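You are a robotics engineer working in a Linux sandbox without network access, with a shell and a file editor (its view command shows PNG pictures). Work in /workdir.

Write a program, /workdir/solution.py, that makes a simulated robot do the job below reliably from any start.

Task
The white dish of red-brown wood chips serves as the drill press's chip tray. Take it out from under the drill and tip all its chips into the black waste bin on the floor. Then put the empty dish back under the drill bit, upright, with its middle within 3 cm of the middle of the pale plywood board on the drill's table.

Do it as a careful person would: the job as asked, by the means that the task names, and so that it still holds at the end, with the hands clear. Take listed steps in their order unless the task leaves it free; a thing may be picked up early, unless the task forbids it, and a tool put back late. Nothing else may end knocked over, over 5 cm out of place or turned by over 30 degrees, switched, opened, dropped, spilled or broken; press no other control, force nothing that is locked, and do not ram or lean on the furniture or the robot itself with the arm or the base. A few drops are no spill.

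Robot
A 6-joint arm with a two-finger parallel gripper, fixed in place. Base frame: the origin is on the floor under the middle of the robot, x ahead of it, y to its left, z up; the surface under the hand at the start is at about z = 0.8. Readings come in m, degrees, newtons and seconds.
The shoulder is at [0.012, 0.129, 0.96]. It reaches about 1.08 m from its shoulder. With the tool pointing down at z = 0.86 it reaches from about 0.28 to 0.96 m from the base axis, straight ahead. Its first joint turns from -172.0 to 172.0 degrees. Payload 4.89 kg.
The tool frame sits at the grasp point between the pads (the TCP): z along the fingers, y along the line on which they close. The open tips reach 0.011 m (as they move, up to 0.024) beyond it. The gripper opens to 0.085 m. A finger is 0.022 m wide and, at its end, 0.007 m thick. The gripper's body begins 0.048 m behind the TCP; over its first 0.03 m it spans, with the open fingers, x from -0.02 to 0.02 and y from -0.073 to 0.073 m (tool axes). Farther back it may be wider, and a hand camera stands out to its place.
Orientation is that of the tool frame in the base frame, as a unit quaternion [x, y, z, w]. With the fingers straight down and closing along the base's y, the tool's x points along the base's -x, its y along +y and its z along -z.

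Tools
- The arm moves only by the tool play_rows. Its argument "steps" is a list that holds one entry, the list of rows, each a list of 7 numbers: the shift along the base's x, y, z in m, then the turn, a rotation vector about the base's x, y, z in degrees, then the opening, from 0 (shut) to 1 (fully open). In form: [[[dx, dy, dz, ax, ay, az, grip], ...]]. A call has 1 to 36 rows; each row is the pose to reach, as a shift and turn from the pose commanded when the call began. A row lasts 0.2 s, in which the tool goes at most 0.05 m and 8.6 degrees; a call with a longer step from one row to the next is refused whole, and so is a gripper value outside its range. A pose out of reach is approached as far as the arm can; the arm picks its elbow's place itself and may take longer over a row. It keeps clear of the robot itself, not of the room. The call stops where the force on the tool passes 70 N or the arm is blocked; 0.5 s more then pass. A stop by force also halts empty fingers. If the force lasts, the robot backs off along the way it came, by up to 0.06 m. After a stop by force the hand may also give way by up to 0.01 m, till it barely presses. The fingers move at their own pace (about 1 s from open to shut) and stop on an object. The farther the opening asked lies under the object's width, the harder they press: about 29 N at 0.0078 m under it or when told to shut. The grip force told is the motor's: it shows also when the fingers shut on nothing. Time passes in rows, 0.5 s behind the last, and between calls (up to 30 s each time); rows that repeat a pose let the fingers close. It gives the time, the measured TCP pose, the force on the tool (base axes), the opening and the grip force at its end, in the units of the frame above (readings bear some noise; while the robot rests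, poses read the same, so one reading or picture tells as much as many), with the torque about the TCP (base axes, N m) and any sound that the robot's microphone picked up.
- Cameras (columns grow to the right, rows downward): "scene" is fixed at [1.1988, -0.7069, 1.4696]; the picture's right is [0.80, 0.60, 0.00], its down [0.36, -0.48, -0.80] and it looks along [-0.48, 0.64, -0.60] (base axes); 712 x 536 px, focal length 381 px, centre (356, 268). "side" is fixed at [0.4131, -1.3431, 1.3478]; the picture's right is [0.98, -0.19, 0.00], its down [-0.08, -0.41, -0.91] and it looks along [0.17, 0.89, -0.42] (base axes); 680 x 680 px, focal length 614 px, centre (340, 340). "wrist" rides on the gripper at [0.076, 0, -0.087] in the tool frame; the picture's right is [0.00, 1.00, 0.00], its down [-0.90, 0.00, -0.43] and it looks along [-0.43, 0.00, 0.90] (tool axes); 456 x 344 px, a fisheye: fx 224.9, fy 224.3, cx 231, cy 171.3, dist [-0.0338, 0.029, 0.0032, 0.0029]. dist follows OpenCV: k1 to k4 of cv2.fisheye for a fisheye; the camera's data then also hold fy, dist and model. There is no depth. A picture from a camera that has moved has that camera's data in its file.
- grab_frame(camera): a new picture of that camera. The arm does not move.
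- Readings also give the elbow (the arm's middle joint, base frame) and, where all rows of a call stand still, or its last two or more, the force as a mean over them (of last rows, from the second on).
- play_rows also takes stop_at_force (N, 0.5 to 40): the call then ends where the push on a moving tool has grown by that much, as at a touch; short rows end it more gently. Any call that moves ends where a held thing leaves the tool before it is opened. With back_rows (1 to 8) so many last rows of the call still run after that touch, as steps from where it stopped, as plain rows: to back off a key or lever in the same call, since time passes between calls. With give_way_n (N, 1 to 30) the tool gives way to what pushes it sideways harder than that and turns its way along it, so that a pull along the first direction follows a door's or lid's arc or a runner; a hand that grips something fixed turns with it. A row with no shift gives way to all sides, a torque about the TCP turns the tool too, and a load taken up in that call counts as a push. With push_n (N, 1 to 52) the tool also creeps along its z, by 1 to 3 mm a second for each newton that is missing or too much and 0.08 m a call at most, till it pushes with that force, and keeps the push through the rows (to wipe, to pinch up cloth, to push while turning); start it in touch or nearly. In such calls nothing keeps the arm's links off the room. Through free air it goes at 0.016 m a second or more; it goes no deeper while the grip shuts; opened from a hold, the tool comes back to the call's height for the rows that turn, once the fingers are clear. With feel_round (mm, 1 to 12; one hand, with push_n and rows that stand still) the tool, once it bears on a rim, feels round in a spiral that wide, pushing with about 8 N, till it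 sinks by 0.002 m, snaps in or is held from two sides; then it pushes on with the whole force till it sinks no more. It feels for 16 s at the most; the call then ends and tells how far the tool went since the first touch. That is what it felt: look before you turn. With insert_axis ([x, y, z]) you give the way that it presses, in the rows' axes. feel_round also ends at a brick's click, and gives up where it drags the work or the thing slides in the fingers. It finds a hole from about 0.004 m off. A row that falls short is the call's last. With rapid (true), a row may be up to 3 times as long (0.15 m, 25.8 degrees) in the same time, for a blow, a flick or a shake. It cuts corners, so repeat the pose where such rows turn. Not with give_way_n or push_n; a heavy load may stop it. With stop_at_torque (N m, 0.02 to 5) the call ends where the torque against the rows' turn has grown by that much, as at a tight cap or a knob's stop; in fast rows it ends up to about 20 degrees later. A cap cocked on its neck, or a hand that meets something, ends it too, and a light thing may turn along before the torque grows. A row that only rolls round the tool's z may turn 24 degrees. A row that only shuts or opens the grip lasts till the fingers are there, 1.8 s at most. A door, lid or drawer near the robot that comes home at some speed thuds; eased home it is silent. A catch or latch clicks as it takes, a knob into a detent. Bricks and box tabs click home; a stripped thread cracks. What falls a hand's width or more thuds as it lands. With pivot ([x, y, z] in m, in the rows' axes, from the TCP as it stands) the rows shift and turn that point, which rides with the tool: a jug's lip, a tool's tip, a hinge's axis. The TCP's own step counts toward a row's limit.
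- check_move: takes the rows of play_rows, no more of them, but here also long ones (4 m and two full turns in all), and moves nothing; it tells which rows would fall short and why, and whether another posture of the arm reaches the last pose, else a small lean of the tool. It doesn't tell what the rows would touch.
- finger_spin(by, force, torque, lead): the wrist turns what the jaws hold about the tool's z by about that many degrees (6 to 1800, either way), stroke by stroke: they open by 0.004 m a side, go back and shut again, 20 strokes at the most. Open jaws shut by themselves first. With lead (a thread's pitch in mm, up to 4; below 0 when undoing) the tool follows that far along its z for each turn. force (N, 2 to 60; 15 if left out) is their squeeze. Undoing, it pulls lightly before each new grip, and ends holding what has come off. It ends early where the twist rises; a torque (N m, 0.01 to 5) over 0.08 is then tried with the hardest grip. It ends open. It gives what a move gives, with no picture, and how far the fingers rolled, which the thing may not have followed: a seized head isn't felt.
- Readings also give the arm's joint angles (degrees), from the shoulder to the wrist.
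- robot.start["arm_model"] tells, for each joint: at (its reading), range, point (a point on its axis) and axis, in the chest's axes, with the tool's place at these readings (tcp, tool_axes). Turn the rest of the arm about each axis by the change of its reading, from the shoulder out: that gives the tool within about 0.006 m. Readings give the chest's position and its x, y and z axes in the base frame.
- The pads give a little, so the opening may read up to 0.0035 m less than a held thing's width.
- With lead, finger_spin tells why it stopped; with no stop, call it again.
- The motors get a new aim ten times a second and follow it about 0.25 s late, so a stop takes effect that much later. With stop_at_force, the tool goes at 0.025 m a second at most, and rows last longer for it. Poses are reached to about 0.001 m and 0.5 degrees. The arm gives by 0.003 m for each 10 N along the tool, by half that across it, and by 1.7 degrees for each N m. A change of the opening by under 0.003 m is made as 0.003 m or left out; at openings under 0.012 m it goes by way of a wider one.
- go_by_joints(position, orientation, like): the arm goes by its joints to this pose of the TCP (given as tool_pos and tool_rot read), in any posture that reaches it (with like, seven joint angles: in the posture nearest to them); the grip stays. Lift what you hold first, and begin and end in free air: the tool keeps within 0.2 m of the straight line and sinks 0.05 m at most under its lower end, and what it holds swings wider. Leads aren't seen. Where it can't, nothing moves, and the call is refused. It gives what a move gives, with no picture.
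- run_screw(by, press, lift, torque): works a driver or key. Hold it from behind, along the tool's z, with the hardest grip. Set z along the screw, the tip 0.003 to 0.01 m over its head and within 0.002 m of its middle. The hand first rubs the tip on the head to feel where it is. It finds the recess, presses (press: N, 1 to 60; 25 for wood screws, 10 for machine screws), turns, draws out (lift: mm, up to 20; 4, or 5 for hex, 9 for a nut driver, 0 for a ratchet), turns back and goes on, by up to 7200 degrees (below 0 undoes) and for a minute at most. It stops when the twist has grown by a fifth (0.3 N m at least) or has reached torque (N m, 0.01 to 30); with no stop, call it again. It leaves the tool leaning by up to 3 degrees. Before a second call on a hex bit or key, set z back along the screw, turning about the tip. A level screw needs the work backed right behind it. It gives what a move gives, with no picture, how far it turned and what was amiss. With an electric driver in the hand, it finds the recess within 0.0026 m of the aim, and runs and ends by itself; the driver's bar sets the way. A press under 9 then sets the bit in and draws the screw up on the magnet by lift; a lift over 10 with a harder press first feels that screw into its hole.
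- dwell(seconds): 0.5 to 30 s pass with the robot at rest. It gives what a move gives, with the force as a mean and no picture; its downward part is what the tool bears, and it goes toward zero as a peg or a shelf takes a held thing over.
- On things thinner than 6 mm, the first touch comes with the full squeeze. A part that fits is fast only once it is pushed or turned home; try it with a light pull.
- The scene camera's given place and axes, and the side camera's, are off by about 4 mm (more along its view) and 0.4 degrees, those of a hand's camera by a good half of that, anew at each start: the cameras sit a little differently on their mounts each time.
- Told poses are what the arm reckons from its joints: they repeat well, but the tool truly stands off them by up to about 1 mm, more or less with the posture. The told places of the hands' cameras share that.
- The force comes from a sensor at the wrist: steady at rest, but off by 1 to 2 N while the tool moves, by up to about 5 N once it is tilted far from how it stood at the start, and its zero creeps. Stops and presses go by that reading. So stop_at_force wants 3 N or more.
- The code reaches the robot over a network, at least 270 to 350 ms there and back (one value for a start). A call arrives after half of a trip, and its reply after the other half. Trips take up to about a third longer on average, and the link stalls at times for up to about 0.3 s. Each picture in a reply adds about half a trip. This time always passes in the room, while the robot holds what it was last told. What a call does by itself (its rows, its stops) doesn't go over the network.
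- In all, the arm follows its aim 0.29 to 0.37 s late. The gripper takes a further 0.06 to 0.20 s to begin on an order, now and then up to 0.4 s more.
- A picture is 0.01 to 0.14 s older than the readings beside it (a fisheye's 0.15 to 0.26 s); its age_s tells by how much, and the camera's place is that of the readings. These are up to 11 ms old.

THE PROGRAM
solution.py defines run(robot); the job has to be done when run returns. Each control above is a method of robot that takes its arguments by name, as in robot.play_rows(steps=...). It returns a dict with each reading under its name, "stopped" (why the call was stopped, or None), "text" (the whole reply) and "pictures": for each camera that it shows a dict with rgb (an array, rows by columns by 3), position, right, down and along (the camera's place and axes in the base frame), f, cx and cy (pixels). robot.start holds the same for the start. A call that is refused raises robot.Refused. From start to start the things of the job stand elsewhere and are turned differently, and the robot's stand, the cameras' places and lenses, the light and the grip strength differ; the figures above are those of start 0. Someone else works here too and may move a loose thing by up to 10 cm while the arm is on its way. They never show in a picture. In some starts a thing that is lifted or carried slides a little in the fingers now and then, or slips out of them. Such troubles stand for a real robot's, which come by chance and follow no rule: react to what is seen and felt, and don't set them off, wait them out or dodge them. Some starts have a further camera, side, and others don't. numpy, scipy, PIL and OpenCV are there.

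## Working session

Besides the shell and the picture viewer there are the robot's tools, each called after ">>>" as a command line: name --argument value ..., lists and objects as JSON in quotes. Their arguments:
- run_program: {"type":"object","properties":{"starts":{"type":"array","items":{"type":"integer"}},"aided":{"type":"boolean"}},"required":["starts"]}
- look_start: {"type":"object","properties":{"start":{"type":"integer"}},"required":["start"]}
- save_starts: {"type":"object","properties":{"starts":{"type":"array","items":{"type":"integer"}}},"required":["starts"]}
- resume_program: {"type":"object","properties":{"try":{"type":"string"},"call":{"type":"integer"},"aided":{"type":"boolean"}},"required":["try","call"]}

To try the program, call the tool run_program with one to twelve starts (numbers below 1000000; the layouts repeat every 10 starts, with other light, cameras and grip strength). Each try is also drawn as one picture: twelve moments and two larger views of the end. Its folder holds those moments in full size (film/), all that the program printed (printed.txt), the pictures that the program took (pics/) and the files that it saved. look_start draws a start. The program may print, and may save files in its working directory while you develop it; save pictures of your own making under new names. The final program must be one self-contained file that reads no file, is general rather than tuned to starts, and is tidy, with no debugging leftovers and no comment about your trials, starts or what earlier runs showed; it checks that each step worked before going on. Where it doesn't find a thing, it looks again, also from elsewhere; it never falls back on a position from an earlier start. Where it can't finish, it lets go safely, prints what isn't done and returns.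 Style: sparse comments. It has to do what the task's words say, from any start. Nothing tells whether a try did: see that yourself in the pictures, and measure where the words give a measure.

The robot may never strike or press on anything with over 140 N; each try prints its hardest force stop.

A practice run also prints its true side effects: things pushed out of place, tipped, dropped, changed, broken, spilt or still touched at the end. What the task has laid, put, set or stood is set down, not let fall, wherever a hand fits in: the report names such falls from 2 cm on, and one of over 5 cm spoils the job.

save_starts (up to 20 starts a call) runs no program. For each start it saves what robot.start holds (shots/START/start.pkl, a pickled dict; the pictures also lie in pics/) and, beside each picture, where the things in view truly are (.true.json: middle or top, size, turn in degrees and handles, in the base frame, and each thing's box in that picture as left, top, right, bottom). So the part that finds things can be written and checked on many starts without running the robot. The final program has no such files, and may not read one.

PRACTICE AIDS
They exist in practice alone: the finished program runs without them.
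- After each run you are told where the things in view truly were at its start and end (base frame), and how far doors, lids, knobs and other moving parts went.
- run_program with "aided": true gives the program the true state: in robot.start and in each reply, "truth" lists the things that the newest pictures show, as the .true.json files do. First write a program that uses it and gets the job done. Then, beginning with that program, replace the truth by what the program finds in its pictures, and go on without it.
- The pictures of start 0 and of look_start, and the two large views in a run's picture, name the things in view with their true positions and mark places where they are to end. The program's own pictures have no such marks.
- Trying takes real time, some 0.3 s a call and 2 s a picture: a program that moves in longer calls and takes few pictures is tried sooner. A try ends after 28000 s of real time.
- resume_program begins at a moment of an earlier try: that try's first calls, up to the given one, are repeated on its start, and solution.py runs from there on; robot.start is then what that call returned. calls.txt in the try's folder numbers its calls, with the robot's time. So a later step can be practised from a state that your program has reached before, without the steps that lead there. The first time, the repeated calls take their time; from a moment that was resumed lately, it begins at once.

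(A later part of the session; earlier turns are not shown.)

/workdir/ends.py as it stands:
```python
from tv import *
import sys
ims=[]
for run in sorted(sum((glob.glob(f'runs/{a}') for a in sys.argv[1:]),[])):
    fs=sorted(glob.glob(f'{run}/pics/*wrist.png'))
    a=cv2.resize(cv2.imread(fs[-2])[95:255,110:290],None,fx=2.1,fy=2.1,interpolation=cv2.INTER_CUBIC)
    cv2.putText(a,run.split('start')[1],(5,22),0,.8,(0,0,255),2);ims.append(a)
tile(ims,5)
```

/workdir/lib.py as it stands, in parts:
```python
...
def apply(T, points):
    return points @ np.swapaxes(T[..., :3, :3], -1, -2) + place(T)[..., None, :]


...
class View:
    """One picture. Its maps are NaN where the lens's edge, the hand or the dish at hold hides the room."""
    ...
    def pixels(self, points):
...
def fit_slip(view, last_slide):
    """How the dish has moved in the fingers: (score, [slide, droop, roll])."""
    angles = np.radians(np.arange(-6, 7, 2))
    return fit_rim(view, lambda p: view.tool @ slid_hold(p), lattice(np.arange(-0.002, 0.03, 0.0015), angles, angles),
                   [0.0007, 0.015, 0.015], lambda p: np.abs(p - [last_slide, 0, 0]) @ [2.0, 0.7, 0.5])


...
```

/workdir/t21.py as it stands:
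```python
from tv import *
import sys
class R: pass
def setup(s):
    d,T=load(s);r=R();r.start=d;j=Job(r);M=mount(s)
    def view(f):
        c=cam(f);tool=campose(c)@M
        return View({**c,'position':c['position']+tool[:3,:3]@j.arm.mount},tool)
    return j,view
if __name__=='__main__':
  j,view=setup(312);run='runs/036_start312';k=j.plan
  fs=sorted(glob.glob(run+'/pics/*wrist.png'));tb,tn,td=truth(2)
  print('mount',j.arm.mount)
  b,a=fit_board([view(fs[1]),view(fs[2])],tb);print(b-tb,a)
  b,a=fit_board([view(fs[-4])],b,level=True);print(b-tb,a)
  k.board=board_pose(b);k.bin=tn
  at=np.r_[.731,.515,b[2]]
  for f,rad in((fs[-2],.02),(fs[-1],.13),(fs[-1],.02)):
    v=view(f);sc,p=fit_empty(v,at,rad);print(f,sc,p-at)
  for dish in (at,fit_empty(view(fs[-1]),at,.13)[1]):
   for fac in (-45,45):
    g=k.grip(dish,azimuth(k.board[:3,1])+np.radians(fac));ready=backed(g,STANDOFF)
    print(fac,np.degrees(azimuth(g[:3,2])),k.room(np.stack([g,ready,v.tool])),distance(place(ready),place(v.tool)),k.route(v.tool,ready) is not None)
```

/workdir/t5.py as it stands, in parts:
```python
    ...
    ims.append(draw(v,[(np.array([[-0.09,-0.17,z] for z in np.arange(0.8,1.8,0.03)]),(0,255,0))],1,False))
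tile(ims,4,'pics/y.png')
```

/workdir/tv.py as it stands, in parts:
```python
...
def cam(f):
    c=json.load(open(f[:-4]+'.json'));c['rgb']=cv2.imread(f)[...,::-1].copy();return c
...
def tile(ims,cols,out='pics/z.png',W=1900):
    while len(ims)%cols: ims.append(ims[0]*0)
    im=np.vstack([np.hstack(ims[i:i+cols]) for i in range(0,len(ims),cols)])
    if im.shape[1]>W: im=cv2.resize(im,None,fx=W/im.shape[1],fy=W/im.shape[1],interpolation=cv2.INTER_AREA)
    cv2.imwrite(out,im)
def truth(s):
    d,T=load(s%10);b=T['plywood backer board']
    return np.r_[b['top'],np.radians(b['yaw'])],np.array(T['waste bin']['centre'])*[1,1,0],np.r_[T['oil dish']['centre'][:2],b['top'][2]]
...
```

>>> run_program --starts '[4420,4421,4422,4423,4424,4425,4426,4427,4428,4429]'

```text
start 4420: the program ran to its end; ended at 200 s after 83 calls; force stops 0; side effects: none; picture: runs/038_start4420/film.png
truly, at the start (base frame, m): oil dish middle [0.564, 0.591, 0.999], turned -45.0 degrees; waste bin middle [0.758, -0.217, 0.175], turned -62.0 degrees; plywood backer board top [0.619, 0.478, 0.982], turned -45.0 degrees
truly, at the end (base frame, m): oil dish middle [0.625, 0.477, 0.999], turned -1.0 degrees; waste bin middle [0.758, -0.217, 0.175], turned -62.0 degrees; plywood backer board top [0.62, 0.478, 0.982], turned -45.0 degrees; drill chuck middle [0.636, 0.495, 1.181], turned to 0.0 degrees (shut 0.0, open 360.0); drill press switch middle [0.572, 0.441, 1.332], turned to -25.0 degrees (shut -25.0, open 25.0); quill lock lever middle [0.575, 0.541, 1.28], turned to 70.0 degrees (shut 0.0, open 70.0); drill quill middle [0.636, 0.495, 1.289], slid to 0.0 (shut 0.0, open 0.06); plywood board middle [0.62, 0.477, 0.978], turned -45.0 degrees;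 grip mat middle [0.636, 0.474, 0.972], its own corners [[0.397, 0.525, 0.972], [0.681, 0.241, 0.972], [0.837, 0.38, 0.972], [0.608, 0.736, 0.972]], 100% lying open; drill press table middle [0.637, 0.487, 0.954], slid to 0.0 (shut 0.0, open 0.04); feed handle middle [0.747, 0.456, 1.327], turned to 0.0 degrees (shut 0.0, open 170.0)
truly, parts that move: drill press switch turns from -25 (shut) to 25 (open) degrees: -25 at the start, -25 to -25 on the way, -25 at the end; quill lock lever turns from 0 (shut) to 70 (open) degrees: 70 at the start, 70 to 70 on the way, 70 at the end; drill chuck turns from 0 (shut) to 360 (open) degrees: 0 at the start, 0 to 0 on the way, 0 at the end; drill quill slides from 0 (shut) to 60 (open) mm: 0 at the start, 0 to 0 on the way, 0 at the end; drill press table slides from 0 (shut) to 40 (open) mm: 0 at the start, 0 to 0 on the way, 0 at the end; feed handle turns from 0 (shut) to 170 (open) degrees: 0 at the start, 0 to 0 on the way, 0 at the end; table crank turns from 0 (shut) to 1800 (open) degrees: 0 at the start, 0 to 0 on the way, 0 at the end; support roller turns from 0 (shut) to 360 (open) degrees: -0 at the start, -0 to -0 on the way, -0 at the end

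start 4421: the program ran to its end; ended at 317 s after 132 calls; force stops 0; side effects: none; picture: runs/038_start4421/film.png
truly, at the start (base frame, m): oil dish middle [0.021, 0.698, 0.999], turned 0.0 degrees; waste bin middle [0.836, 0.269, 0.175], turned -111.0 degrees; plywood backer board top [0.05, 0.726, 0.982], turned 0.0 degrees; drill press switch middle [0.043, 0.667, 1.332], turned to -25.0 degrees (shut -25.0, open 25.0); drill quill middle [0.05, 0.75, 1.289], slid to 0.0 (shut 0.0, open 0.06); drill chuck middle [0.05, 0.75, 1.181], turned to 0.0 degrees (shut 0.0, open 360.0); feed handle middle [0.156, 0.8, 1.327], turned to 0.0 degrees (shut 0.0, open 170.0); quill lock lever middle [-0.026, 0.739, 1.28], turned to 70.0 degrees (shut 0.0, open 70.0)
truly, at the end (base frame, m): oil dish middle [0.05, 0.733, 0.999], turned 88.0 degrees; waste bin middle [0.836, 0.269, 0.175], turned -111.0 degrees; plywood backer board top [0.05, 0.728, 0.982], turned 0.0 degrees; drill chuck middle [0.05, 0.75, 1.181], turned to 0.0 degrees (shut 0.0, open 360.0); drill press switch middle [0.043, 0.667, 1.332], turned to -25.0 degrees (shut -25.0, open 25.0); quill lock lever middle [-0.026, 0.739, 1.28], turned to 70.0 degrees (shut 0.0, open 70.0); drill quill middle [0.05, 0.75, 1.289], slid to 0.0 (shut 0.0, open 0.06); plywood board middle [0.051, 0.728, 0.978], turned 0.0 degrees; grip mat middle [0.065, 0.736, 0.972], its own corners [[-0.14, 0.603, 0.972], [0.261, 0.603, 0.972], [0.273, 0.811, 0.972], [-0.14, 0.901, 0.972]], 100% lying open; drill press table middle [0.056, 0.745, 0.954], slid to 0.0 (shut 0.0, open 0.04); feed handle middle [0.156, 0.8, 1.327], turned to 0.0 degrees (shut 0.0, open 170.0)
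truly, parts that move: drill press switch turns from -25 (shut) to 25 (open) degrees: -25 at the start, -25 to -25 on the way, -25 at the end; drill quill slides from 0 (shut) to 60 (open) mm: 0 at the start, 0 to 0 on the way, 0 at the end; drill chuck turns from 0 (shut) to 360 (open) degrees: 0 at the start, 0 to 0 on the way, 0 at the end; feed handle turns from 0 (shut) to 170 (open) degrees: 0 at the start, 0 to 0 on the way, 0 at the end; quill lock lever turns from 0 (shut) to 70 (open) degrees: 70 at the start, 70 to 70 on the way, 70 at the end; drill press table slides from 0 (shut) to 40 (open) mm: 0 at the start, 0 to 0 on the way, 0 at the end; table crank turns from 0 (shut) to 1800 (open) degrees: 0 at the start, 0 to 0 on the way, 0 at the end; support roller turns from 0 (shut) to 360 (open) degrees: -0 at the start, -0 to -0 on the way, -0 at the end

start 4422: the program ran to its end; ended at 222 s after 96 calls; force stops 0; side effects: none; picture: runs/038_start4422/film.png
truly, at the start (base frame, m): oil dish middle [0.768, 0.447, 0.999], turned 52.0 degrees; waste bin middle [0.81, -0.181, 0.175], turned -146.0 degrees; plywood backer board top [0.726, 0.514, 0.982], turned -45.0 degrees
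truly, at the end (base frame, m): oil dish middle [0.733, 0.521, 0.999], turned 93.0 degrees; waste bin middle [0.81, -0.181, 0.175], turned -146.0 degrees; plywood backer board top [0.727, 0.515, 0.982], turned -45.0 degrees; drill chuck middle [0.742, 0.531, 1.181], turned to 0.0 degrees (shut 0.0, open 360.0); drill press switch middle [0.678, 0.477, 1.332], turned to -25.0 degrees (shut -25.0, open 25.0); quill lock lever middle [0.681, 0.576, 1.28], turned to 70.0 degrees (shut 0.0, open 70.0); drill quill middle [0.742, 0.531, 1.289], slid to 0.0 (shut 0.0, open 0.06); plywood board middle [0.728, 0.514, 0.977], turned -45.0 degrees; grip mat middle [0.742, 0.509, 0.972], its own corners [[0.503, 0.56, 0.972], [0.787, 0.277, 0.972], [0.943, 0.415, 0.972], [0.714, 0.771, 0.972]], 100% lying open; drill press table middle [0.743, 0.522, 0.954], slid to 0.0 (shut 0.0, open 0.04); feed handle middle [0.853, 0.491, 1.327], turned to 0.0 degrees (shut 0.0, open 170.0)
truly, parts that move: drill press switch turns from -25 (shut) to 25 (open) degrees: -25 at the start, -25 to -25 on the way, -25 at the end; quill lock lever turns from 0 (shut) to 70 (open) degrees: 70 at the start, 70 to 70 on the way, 70 at the end; drill quill slides from 0 (shut) to 60 (open) mm: 0 at the start, 0 to 0 on the way, 0 at the end; drill chuck turns from 0 (shut) to 360 (open) degrees: 0 at the start, 0 to 0 on the way, 0 at the end; feed handle turns from 0 (shut) to 170 (open) degrees: 0 at the start, 0 to 0 on the way, 0 at the end; drill press table slides from 0 (shut) to 40 (open) mm: 0 at the start, 0 to 0 on the way, 0 at the end; support roller turns from 0 (shut) to 360 (open) degrees: -0 at the start, -0 to -0 on the way, -0 at the end; table crank turns from 0 (shut) to 1800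 (open) degrees: 0 at the start, 0 to 0.1 on the way, 0.1 at the end

start 4423: the program ran to its end; ended at 414 s after 164 calls; force stops 0; side effects: none; picture: runs/038_start4423/film.png
truly, at the start (base frame, m): oil dish middle [0.68, 0.571, 0.999], turned -102.0 degrees; waste bin middle [0.734, -0.341, 0.175], turned -66.0 degrees; plywood backer board top [0.725, 0.513, 0.982], turned -45.0 degrees
truly, at the end (base frame, m): oil dish middle [0.727, 0.513, 0.999], turned -16.0 degrees; waste bin middle [0.734, -0.341, 0.175], turned -66.0 degrees; plywood backer board top [0.726, 0.513, 0.982], turned -45.0 degrees; drill chuck middle [0.742, 0.53, 1.181], turned to 0.0 degrees (shut 0.0, open 360.0); drill press switch middle [0.679, 0.476, 1.332], turned to -25.0 degrees (shut -25.0, open 25.0); quill lock lever middle [0.681, 0.576, 1.28], turned to 70.0 degrees (shut 0.0, open 70.0); drill quill middle [0.742, 0.53, 1.289], slid to 0.0 (shut 0.0, open 0.06); plywood board middle [0.726, 0.512, 0.978], turned -45.0 degrees; grip mat middle [0.743, 0.509, 0.972], its own corners [[0.504, 0.56, 0.972], [0.787, 0.277, 0.972], [0.943, 0.415, 0.972], [0.714, 0.771, 0.972]], 100% lying open; drill press table middle [0.743, 0.522, 0.954], slid to 0.0 (shut 0.0, open 0.04); feed handle middle [0.853, 0.491, 1.327], turned to 0.0 degrees (shut 0.0, open 170.0)
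truly, parts that move: drill press switch turns from -25 (shut) to 25 (open) degrees: -25 at the start, -25 to -25 on the way, -25 at the end; drill quill slides from 0 (shut) to 60 (open) mm: 0 at the start, 0 to 0 on the way, 0 at the end; quill lock lever turns from 0 (shut) to 70 (open) degrees: 70 at the start, 70 to 70 on the way, 70 at the end; drill chuck turns from 0 (shut) to 360 (open) degrees: 0 at the start, 0 to 0 on the way, 0 at the end; feed handle turns from 0 (shut) to 170 (open) degrees: 0 at the start, 0 to 0 on the way, 0 at the end; drill press table slides from 0 (shut) to 40 (open) mm: 0 at the start, 0 to 0 on the way, 0 at the end; table crank turns from 0 (shut) to 1800 (open) degrees: 0 at the start, 0 to 0.1 on the way, 0.1 at the end; support roller turns from 0 (shut) to 360 (open) degrees: -0 at the start, -0 to -0 on the way, -0 at the end

start 4424: the program ran to its end; ended at 254 s after 110 calls; force stops 0; side effects: none; picture: runs/038_start4424/film.png
truly, at the start (base frame, m): oil dish middle [0.614, 0.442, 0.999], turned 133.0 degrees; waste bin middle [0.621, -0.387, 0.175], turned 123.0 degrees; plywood backer board top [0.619, 0.478, 0.982], turned -45.0 degrees
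truly, at the end (base frame, m): oil dish middle [0.624, 0.485, 0.999], turned -169.0 degrees; waste bin middle [0.621, -0.387, 0.175], turned 123.0 degrees; plywood backer board top [0.621, 0.479, 0.982], turned -45.0 degrees; drill chuck middle [0.636, 0.495, 1.181], turned to 0.0 degrees (shut 0.0, open 360.0); drill press switch middle [0.572, 0.441, 1.332], turned to -25.0 degrees (shut -25.0, open 25.0); quill lock lever middle [0.575, 0.541, 1.28], turned to 70.0 degrees (shut 0.0, open 70.0); drill quill middle [0.636, 0.495, 1.289], slid to 0.0 (shut 0.0, open 0.06); plywood board middle [0.621, 0.478, 0.978], turned -45.0 degrees; grip mat middle [0.636, 0.474, 0.972], its own corners [[0.397, 0.525, 0.972], [0.681, 0.242, 0.972], [0.837, 0.38, 0.972], [0.608, 0.736, 0.972]], 100% lying open; drill press table middle [0.637, 0.487, 0.954], slid to 0.0 (shut 0.0, open 0.04); feed handle middle [0.747, 0.456, 1.327], turned to 0.0 degrees (shut 0.0, open 170.0)
truly, parts that move: drill press switch turns from -25 (shut) to 25 (open) degrees: -25 at the start, -25 to -25 on the way, -25 at the end; quill lock lever turns from 0 (shut) to 70 (open) degrees: 70 at the start, 70 to 70 on the way, 70 at the end; drill chuck turns from 0 (shut) to 360 (open) degrees: 0 at the start, 0 to 0 on the way, 0 at the end; drill quill slides from 0 (shut) to 60 (open) mm: 0 at the start, 0 to 0 on the way, 0 at the end; drill press table slides from 0 (shut) to 40 (open) mm: 0 at the start, 0 to 0 on the way, 0 at the end; feed handle turns from 0 (shut) to 170 (open) degrees: 0 at the start, 0 to 0 on the way, 0 at the end; support roller turns from 0 (shut) to 360 (open) degrees: -0 at the start, -0 to -0 on the way, -0 at the end; table crank turns from 0 (shut) to 1800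 (open) degrees: 0 at the start, 0 to 0.1 on the way, 0.1 at the end

start 4425: the program ran to its end; ended at 200 s after 85 calls; force stops 0; side effects: none; picture: runs/038_start4425/film.png
truly, at the start (base frame, m): oil dish middle [0.644, 0.639, 0.999], turned 64.0 degrees; waste bin middle [0.762, -0.106, 0.175], turned -102.0 degrees; plywood backer board top [0.69, 0.549, 0.982], turned -45.0 degrees; drill press switch middle [0.643, 0.512, 1.332], turned to -25.0 degrees (shut -25.0, open 25.0)
truly, at the end (base frame, m): oil dish middle [0.692, 0.551, 0.999], turned 113.0 degrees; waste bin middle [0.762, -0.106, 0.175], turned -102.0 degrees; plywood backer board top [0.691, 0.549, 0.982], turned -45.0 degrees; drill chuck middle [0.707, 0.566, 1.181], turned to 0.0 degrees (shut 0.0, open 360.0); drill press switch middle [0.643, 0.512, 1.332], turned to -25.0 degrees (shut -25.0, open 25.0); quill lock lever middle [0.646, 0.611, 1.28], turned to 70.0 degrees (shut 0.0, open 70.0); drill quill middle [0.707, 0.566, 1.289], slid to 0.0 (shut 0.0, open 0.06); plywood board middle [0.691, 0.548, 0.978], turned -45.0 degrees; grip mat middle [0.707, 0.544, 0.972], its own corners [[0.468, 0.595, 0.972], [0.752, 0.312, 0.972], [0.908, 0.45, 0.972], [0.679, 0.806, 0.972]], 100% lying open; drill press table middle [0.708, 0.557, 0.954], slid to 0.0 (shut 0.0, open 0.04); feed handle middle [0.817, 0.526, 1.327], turned to 0.0 degrees (shut 0.0, open 170.0)
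truly, parts that move: drill press switch turns from -25 (shut) to 25 (open) degrees: -25 at the start, -25 to -25 on the way, -25 at the end; quill lock lever turns from 0 (shut) to 70 (open) degrees: 70 at the start, 70 to 70 on the way, 70 at the end; drill quill slides from 0 (shut) to 60 (open) mm: 0 at the start, 0 to 0 on the way, 0 at the end; drill chuck turns from 0 (shut) to 360 (open) degrees: 0 at the start, 0 to 0 on the way, 0 at the end; feed handle turns from 0 (shut) to 170 (open) degrees: 0 at the start, 0 to 0 on the way, 0 at the end; drill press table slides from 0 (shut) to 40 (open) mm: 0 at the start, 0 to 0 on the way, 0 at the end; table crank turns from 0 (shut) to 1800 (open) degrees: 0 at the start, 0 to 0 on the way, 0 at the end; support roller turns from 0 (shut) to 360 (open) degrees: -0 at the start, -0 to -0 on the way, -0 at the end

start 4426: the program ran to its end; ended at 191 s after 81 calls; force stops 0; side effects: none; picture: runs/038_start4426/film.png
truly, at the start (base frame, m): oil dish middle [0.702, 0.474, 0.999], turned -84.0 degrees; waste bin middle [0.61, -0.323, 0.175], turned -5.0 degrees; plywood backer board top [0.655, 0.513, 0.982], turned -45.0 degrees; drill press switch middle [0.608, 0.476, 1.332], turned to -25.0 degrees (shut -25.0, open 25.0); quill lock lever middle [0.61, 0.576, 1.28], turned to 70.0 degrees (shut 0.0, open 70.0); drill chuck middle [0.672, 0.53, 1.181], turned to 0.0 degrees (shut 0.0, open 360.0); drill quill middle [0.672, 0.53, 1.289], slid to 0.0 (shut 0.0, open 0.06)
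truly, at the end (base frame, m): oil dish middle [0.66, 0.521, 0.999], turned -34.0 degrees; waste bin middle [0.61, -0.323, 0.175], turned -5.0 degrees; plywood backer board top [0.654, 0.513, 0.982], turned -45.0 degrees; drill chuck middle [0.672, 0.53, 1.181], turned to 0.0 degrees (shut 0.0, open 360.0); drill press switch middle [0.608, 0.476, 1.332], turned to -25.0 degrees (shut -25.0, open 25.0); quill lock lever middle [0.61, 0.576, 1.28], turned to 70.0 degrees (shut 0.0, open 70.0); drill quill middle [0.672, 0.53, 1.289], slid to 0.0 (shut 0.0, open 0.06); plywood board middle [0.655, 0.512, 0.978], turned -45.0 degrees; grip mat middle [0.672, 0.509, 0.972], its own corners [[0.433, 0.56, 0.972], [0.716, 0.277, 0.972], [0.872, 0.415, 0.972], [0.643, 0.771, 0.972]], 100% lying open; drill press table middle [0.673, 0.522, 0.954], slid to 0.0 (shut 0.0, open 0.04); feed handle middle [0.782, 0.491, 1.327], turned to 0.0 degrees (shut 0.0, open 170.0)
truly, parts that move: drill press switch turns from -25 (shut) to 25 (open) degrees: -25 at the start, -25 to -25 on the way, -25 at the end; quill lock lever turns from 0 (shut) to 70 (open) degrees: 70 at the start, 70 to 70 on the way, 70 at the end; drill chuck turns from 0 (shut) to 360 (open) degrees: 0 at the start, 0 to 0 on the way, 0 at the end; drill quill slides from 0 (shut) to 60 (open) mm: 0 at the start, 0 to 0 on the way, 0 at the end; drill press table slides from 0 (shut) to 40 (open) mm: 0 at the start, 0 to 0 on the way, 0 at the end; feed handle turns from 0 (shut) to 170 (open) degrees: 0 at the start, 0 to 0 on the way, 0 at the end; support roller turns from 0 (shut) to 360 (open) degrees: -0 at the start, -0 to -0 on the way, -0 at the end; table crank turns from 0 (shut) to 1800 (open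) degrees: 0 at the start, 0 to 0 on the way, 0 at the end

start 4427: the program ran to its end; ended at 214 s after 87 calls; force stops 0; side effects: none; picture: runs/038_start4427/film.png
truly, at the start (base frame, m): oil dish middle [0.654, 0.568, 0.999], turned -135.0 degrees; waste bin middle [0.665, -0.124, 0.175], turned 160.0 degrees; plywood backer board top [0.69, 0.478, 0.982], turned -45.0 degrees; drill press switch middle [0.643, 0.441, 1.332], turned to -25.0 degrees (shut -25.0, open 25.0)
truly, at the end (base frame, m): oil dish middle [0.691, 0.477, 0.999], turned -93.0 degrees; waste bin middle [0.665, -0.124, 0.175], turned 160.0 degrees; plywood backer board top [0.69, 0.478, 0.982], turned -45.0 degrees; drill chuck middle [0.707, 0.495, 1.181], turned to 0.0 degrees (shut 0.0, open 360.0); drill press switch middle [0.643, 0.441, 1.332], turned to -25.0 degrees (shut -25.0, open 25.0); quill lock lever middle [0.646, 0.54, 1.28], turned to 70.0 degrees (shut 0.0, open 70.0); drill quill middle [0.707, 0.495, 1.289], slid to 0.0 (shut 0.0, open 0.06); plywood board middle [0.691, 0.476, 0.978], turned -45.0 degrees; grip mat middle [0.707, 0.473, 0.972], its own corners [[0.468, 0.525, 0.972], [0.752, 0.241, 0.972], [0.908, 0.38, 0.972], [0.679, 0.735, 0.972]], 100% lying open; drill press table middle [0.708, 0.487, 0.954], slid to 0.0 (shut 0.0, open 0.04); feed handle middle [0.817, 0.455, 1.327], turned to 0.0 degrees (shut 0.0, open 170.0)
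truly, parts that move: drill press switch turns from -25 (shut) to 25 (open) degrees: -25 at the start, -25 to -25 on the way, -25 at the end; quill lock lever turns from 0 (shut) to 70 (open) degrees: 70 at the start, 70 to 70 on the way, 70 at the end; drill chuck turns from 0 (shut) to 360 (open) degrees: 0 at the start, 0 to 0 on the way, 0 at the end; drill quill slides from 0 (shut) to 60 (open) mm: 0 at the start, 0 to 0 on the way, 0 at the end; feed handle turns from 0 (shut) to 170 (open) degrees: 0 at the start, 0 to 0 on the way, 0 at the end; drill press table slides from 0 (shut) to 40 (open) mm: 0 at the start, 0 to 0 on the way, 0 at the end; table crank turns from 0 (shut) to 1800 (open) degrees: 0 at the start, 0 to 0 on the way, 0 at the end; support roller turns from 0 (shut) to 360 (open) degrees: -0 at the start, -0 to -0 on the way, -0 at the end

start 4428: the program ran to its end; ended at 393 s after 180 calls; force stops 0; side effects: none; picture: runs/038_start4428/film.png
truly, at the start (base frame, m): oil dish middle [0.473, 0.692, 0.999], turned -81.0 degrees; waste bin middle [0.834, -0.124, 0.175], turned -118.0 degrees; plywood backer board top [0.478, 0.69, 0.982], turned -45.0 degrees
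truly, at the end (base frame, m): oil dish middle [0.482, 0.694, 0.999], turned -1.0 degrees; waste bin middle [0.834, -0.124, 0.175], turned -118.0 degrees; plywood backer board top [0.479, 0.691, 0.982], turned -45.0 degrees; drill chuck middle [0.495, 0.707, 1.181], turned to 0.0 degrees (shut 0.0, open 360.0); drill press switch middle [0.431, 0.653, 1.332], turned to -25.0 degrees (shut -25.0, open 25.0); quill lock lever middle [0.434, 0.753, 1.28], turned to 70.0 degrees (shut 0.0, open 70.0); drill quill middle [0.495, 0.707, 1.289], slid to 0.0 (shut 0.0, open 0.06); plywood board middle [0.479, 0.69, 0.978], turned -45.0 degrees; grip mat middle [0.495, 0.686, 0.972], its own corners [[0.256, 0.737, 0.972], [0.54, 0.453, 0.972], [0.696, 0.592, 0.972], [0.467, 0.948, 0.972]], 100% lying open; drill press table middle [0.496, 0.699, 0.954], slid to 0.0 (shut 0.0, open 0.04); feed handle middle [0.605, 0.667, 1.327], turned to 0.0 degrees (shut 0.0, open 170.0)
truly, parts that move: drill press switch turns from -25 (shut) to 25 (open) degrees: -25 at the start, -25 to -25 on the way, -25 at the end; drill chuck turns from 0 (shut) to 360 (open) degrees: 0 at the start, 0 to 0 on the way, 0 at the end; quill lock lever turns from 0 (shut) to 70 (open) degrees: 70 at the start, 70 to 70 on the way, 70 at the end; drill quill slides from 0 (shut) to 60 (open) mm: 0 at the start, 0 to 0 on the way, 0 at the end; feed handle turns from 0 (shut) to 170 (open) degrees: 0 at the start, 0 to 0 on the way, 0 at the end; drill press table slides from 0 (shut) to 40 (open) mm: 0 at the start, 0 to 0 on the way, 0 at the end; table crank turns from 0 (shut) to 1800 (open) degrees: 0 at the start, 0 to 0 on the way, 0 at the end; support roller turns from 0 (shut) to 360 (open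) degrees: -0 at the start, -0 to -0 on the way, -0 at the end

start 4429: the program ran to its end; ended at 366 s after 157 calls; force stops 0; side effects: none; picture: runs/038_start4429/film.png
truly, at the start (base frame, m): oil dish middle [0.745, 0.487, 0.999], turned -30.0 degrees; waste bin middle [0.869, -0.471, 0.175], turned -89.0 degrees; plywood backer board top [0.761, 0.478, 0.982], turned -45.0 degrees; drill press switch middle [0.714, 0.441, 1.332], turned to -25.0 degrees (shut -25.0, open 25.0); quill lock lever middle [0.716, 0.541, 1.28], turned to 70.0 degrees (shut 0.0, open 70.0)
truly, at the end (base frame, m): oil dish middle [0.763, 0.477, 0.999], turned 48.0 degrees; waste bin middle [0.869, -0.471, 0.175], turned -89.0 degrees; plywood backer board top [0.761, 0.478, 0.982], turned -45.0 degrees; drill chuck middle [0.778, 0.495, 1.181], turned to 0.0 degrees (shut 0.0, open 360.0); drill press switch middle [0.714, 0.441, 1.332], turned to -25.0 degrees (shut -25.0, open 25.0); quill lock lever middle [0.716, 0.541, 1.28], turned to 70.0 degrees (shut 0.0, open 70.0); drill quill middle [0.778, 0.495, 1.289], slid to 0.0 (shut 0.0, open 0.06); plywood board middle [0.762, 0.477, 0.978], turned -45.0 degrees; grip mat middle [0.778, 0.474, 0.972], its own corners [[0.539, 0.525, 0.972], [0.822, 0.242, 0.972], [0.978, 0.38, 0.972], [0.749, 0.736, 0.972]], 100% lying open; drill press table middle [0.778, 0.487, 0.954], slid to 0.0 (shut 0.0, open 0.04); feed handle middle [0.888, 0.456, 1.327], turned to 0.0 degrees (shut 0.0, open 170.0)
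truly, parts that move: drill press switch turns from -25 (shut) to 25 (open) degrees: -25 at the start, -25 to -25 on the way, -25 at the end; quill lock lever turns from 0 (shut) to 70 (open) degrees: 70 at the start, 70 to 70 on the way, 70 at the end; drill quill slides from 0 (shut) to 60 (open) mm: 0 at the start, 0 to 0 on the way, 0 at the end; drill chuck turns from 0 (shut) to 360 (open) degrees: 0 at the start, 0 to 0 on the way, 0 at the end; feed handle turns from 0 (shut) to 170 (open) degrees: 0 at the start, 0 to 0 on the way, 0 at the end; drill press table slides from 0 (shut) to 40 (open) mm: 0 at the start, 0 to 0 on the way, 0 at the end; table crank turns from 0 (shut) to 1800 (open) degrees: 0 at the start, 0 to 0.1 on the way, 0.1 at the end; support roller turns from 0 (shut) to 360 (open) degrees: -0 at the start, -0 to -0 on the way, -0 at the end
```

```bash
cd /workdir; python3 ends.py '038_*'; cat runs/038*/printed.txt; cat > t26.py <<'E'
from t21 import *
ims=[]
for run in sorted(glob.glob('runs/038*')):
    s=int(run.split('start')[1]);j,view=setup(s%10);fs=sorted(glob.glob(run+'/pics/*wrist.png'))
    out=[]
    for f in fs[5:-2]:
        v=view(f);px=v.pixels(apply(v.tool,np.array([[.011,.009,-.01],[.011,-.009,-.01]])))
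        sc,p=fit_slip(v,0.004);out.append('%d'%round(p[0]*1000) if sc>.2 and p[0]<.024 else '.')
    print(s,' '.join(out),flush=True)
    a=cv2.resize(cv2.imread(fs[-1])[:,40:380],(378,382))
    last=sorted(glob.glob(run+'/film/*scene*'))[-1] if glob.glob(run+'/film/*scene*') else sorted(glob.glob(run+'/film/*.png'))[-1]
    sc=View(cam(run+'/pics/000_scene.png'));c=sc.pixels(truth(s)[1][None]+[0,0,.2])[0].astype(int)
    b=cv2.copyMakeBorder(cv2.imread(last),100,100,100,100,0)[c[1]+10:c[1]+190,c[0]+10:c[0]+190];b=cv2.resize(b,(378,378),interpolation=cv2.INTER_CUBIC)
    cv2.putText(a,str(s),(5,22),0,.8,(0,0,255),2);ims.append(np.vstack([a,b]))
print(last)
tile(ims,5,'pics/y.png')
E
python3 t26.py
```

```text
4420 13 13 14 13 15 14 14 14 8 8 . 9 9 10 10 10 11 11 11 11 11 10
4421 2 2 2 2 2 . 1 1 . . 0 . -2 -4 . . . . . . . . . -4 -4 . . . . . . . . . -3 . .
4422 5 4 5 . 4 4 5 5 5 4 3 3 3 . -1 -1 -2 -2 -2 -2 -2 -2 -1 0 -3
4423 4 5 4 -1 . 4 6 4 4 5 4 4 4 4 5 5 5 5 6 . -1 -1 -2 -3 -3 -2 0 -1 -1 -1 -1 -1 . 0 0 0 -1 -1 0 2 1 1 0 1 0 -1 -1 -1 0 0 0
4424 2 2 2 3 3 1 2 1 0 . . . -4 -2 -1 -2 -2 -3 -4 -3 -1 -2 0 0 . . . 18 0 2 3 . 0
4425 1 3 4 2 1 . . . . . 1 . . . . . . . . . -1 . -3
4426 6 7 6 7 6 7 7 6 5 6 . 5 4 4 3 4 2 2 2 3 3 3
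4427 -1 5 . 1 . . . . . . . . . . . . . . . . -1 . .
4428 2 8 1 3 . . . . . 6 . -1 -1 . . . 13 . . . -2 . -1 -2 -2 0 2 . . . . . . . . . . . . . . . . . . . 0 . . . . . . 8 6 8 8 7
4429 -4 -2 -4 -4 -4 -3 . -4 -4 -4 -4 -4 -4 . . -4 . 4 6 . 1 5 . . . 4 . -4 . . -4 -4 -4 -4 0 . -4 -3 -4 -1 -4 -4 -4 -4 . 0 . -4 -4 -4
runs/038_start4429/film/11_366s.png
```

View /workdir/pics/z.png

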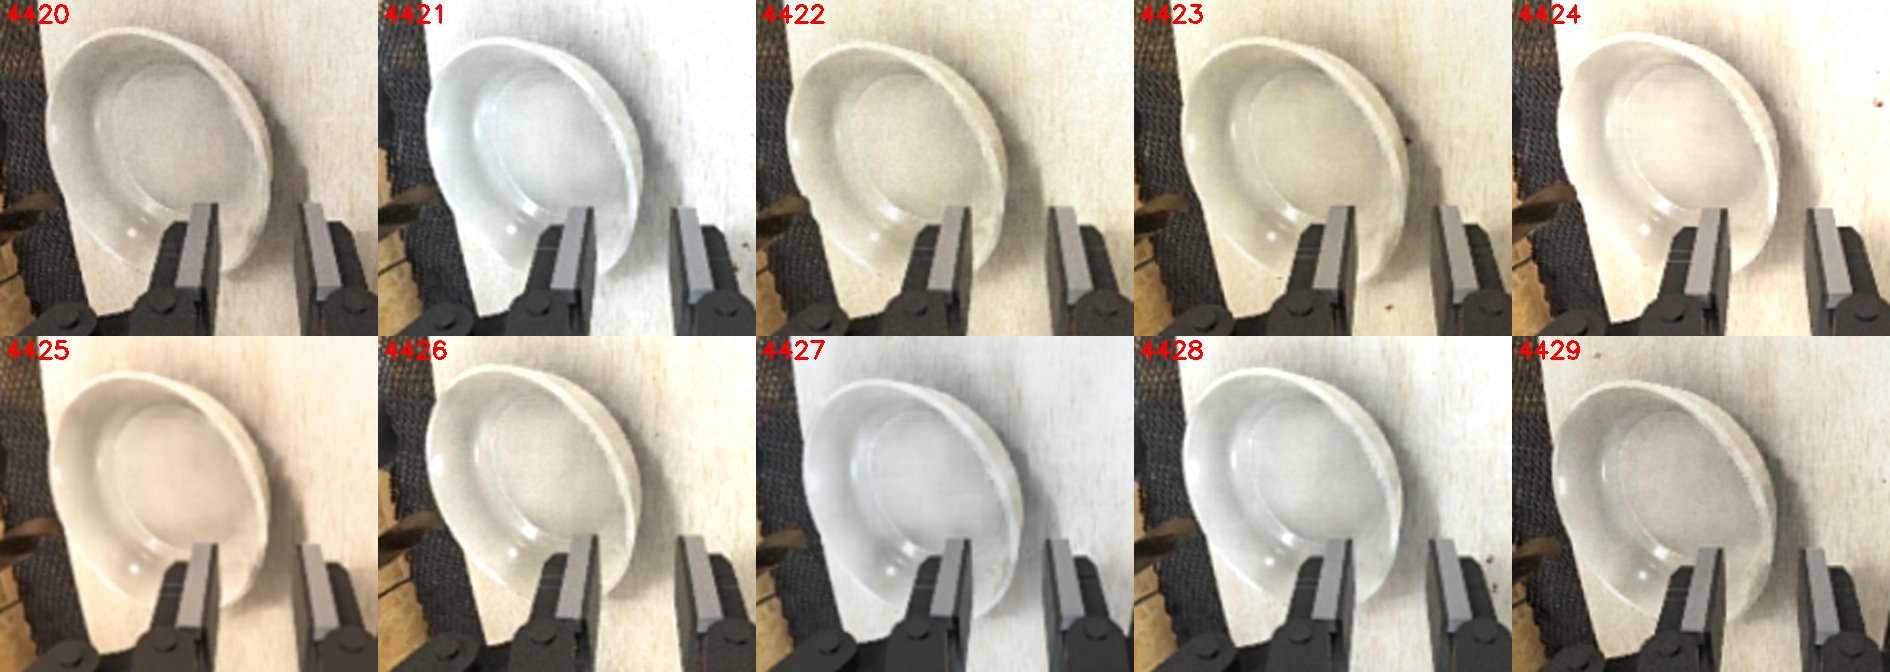

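View /workdir/pics/y.png

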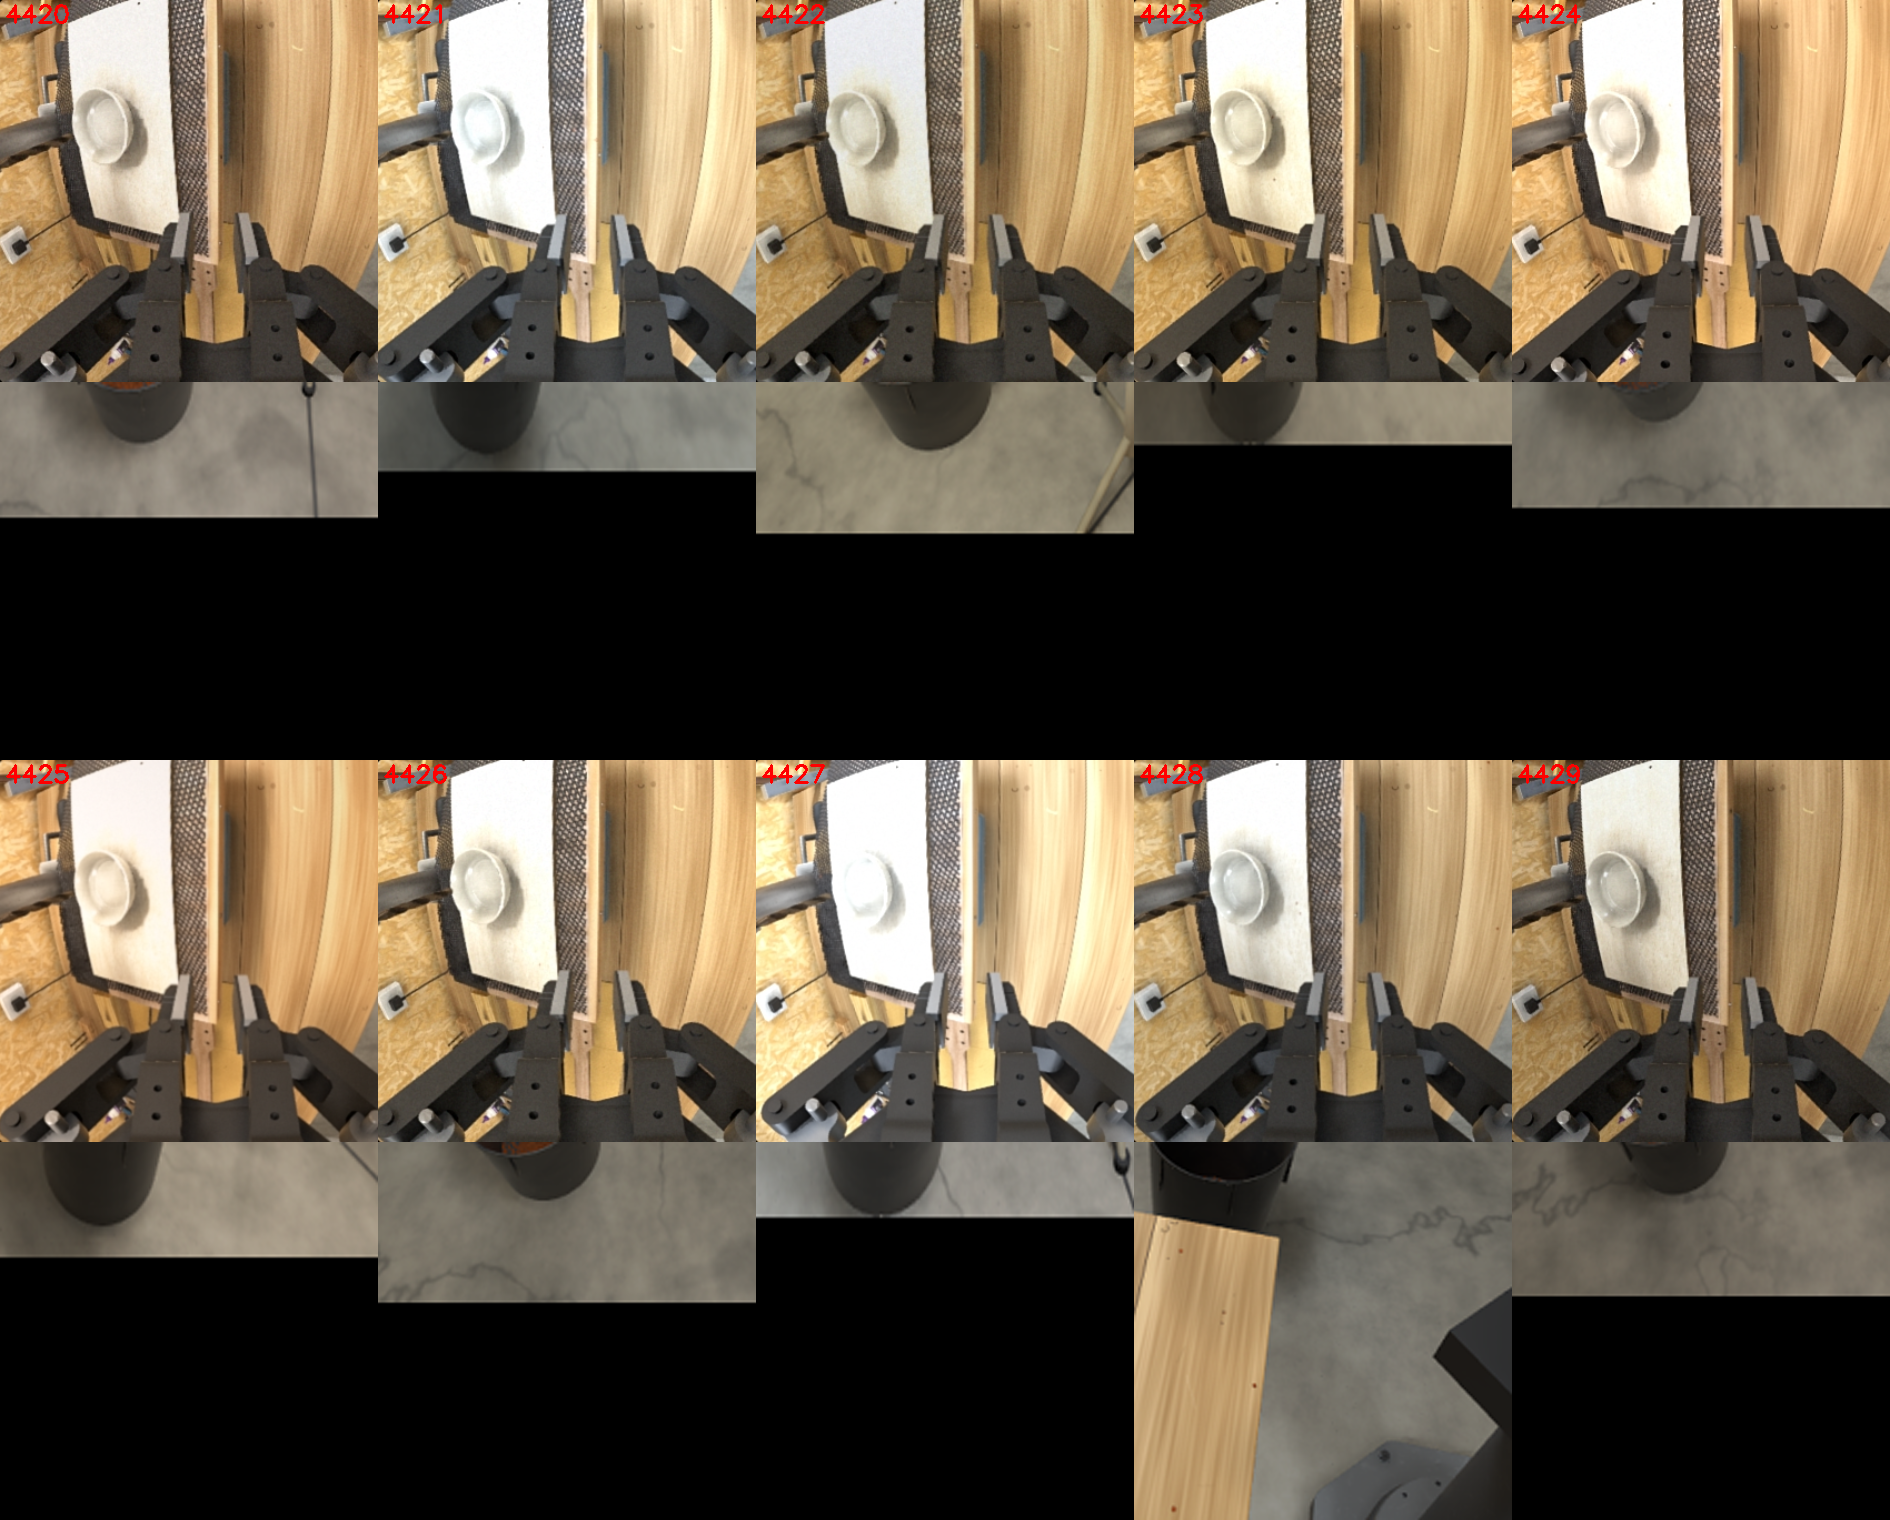

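```bash
cd /workdir && cmp solution.py solution_v4.py && echo same && ls -d runs/*4428* && ls runs/*4428*/ runs/*4428*/film && ls runs/*4428*/pics | head -50 && wc -l solution.py && grep -n "open(\|truth\|pickle\|imwrite\|\.save(" solution.py
```

```text
same
runs/038_start4428
runs/038_start4428/:
calls.txt
film
film.png
pics
printed.txt
solution.py

runs/038_start4428/film:
00_0s.png
01_18s.png
02_47s.png
03_68s.png
04_92s.png
05_118s.png
06_149s.png
07_180s.png
08_223s.png
09_270s.png
10_336s.png
11_393s.png
000_scene.json
000_scene.png
000_side.json
000_side.png
000_wrist.json
000_wrist.png
004_wrist.json
004_wrist.png
006_wrist.json
006_wrist.png
007_scene.json
007_scene.png
008_side.json
008_side.png
010_wrist.json
010_wrist.png
013_wrist.json
013_wrist.png
019_wrist.json
019_wrist.png
023_wrist.json
023_wrist.png
025_wrist.json
025_wrist.png
028_wrist.json
028_wrist.png
030_wrist.json
030_wrist.png
033_wrist.json
033_wrist.png
035_wrist.json
035_wrist.png
038_wrist.json
038_wrist.png
040_wrist.json
040_wrist.png
043_wrist.json
043_wrist.png
050_wrist.json
050_wrist.png
059_wrist.json
059_wrist.png
063_wrist.json
063_wrist.png
065_wrist.json
065_wrist.png
068_wrist.json
068_wrist.png
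070_wrist.json
070_wrist.png
1057 solution.py
```

```bash
cd /workdir && ls runs/038_start4428/pics | grep scene && python3 -c "
from PIL import Image
a=Image.open('runs/038_start4428/film/00_0s.png').convert('RGB'); b=Image.open('runs/038_start4428/film/11_393s.png').convert('RGB')
print(a.size,b.size)
w,h=a.size
s=1000/w
o=Image.new('RGB',(2000,int(h*s)))
o.paste(a.resize((1000,int(h*s)),Image.LANCZOS),(0,0)); o.paste(b.resize((1000,int(h*s)),Image.LANCZOS),(1000,0))
o.save('pics/specks.png')
"
```

```text
000_scene.json
000_scene.png
007_scene.json
007_scene.png
(640, 400) (640, 400)
```

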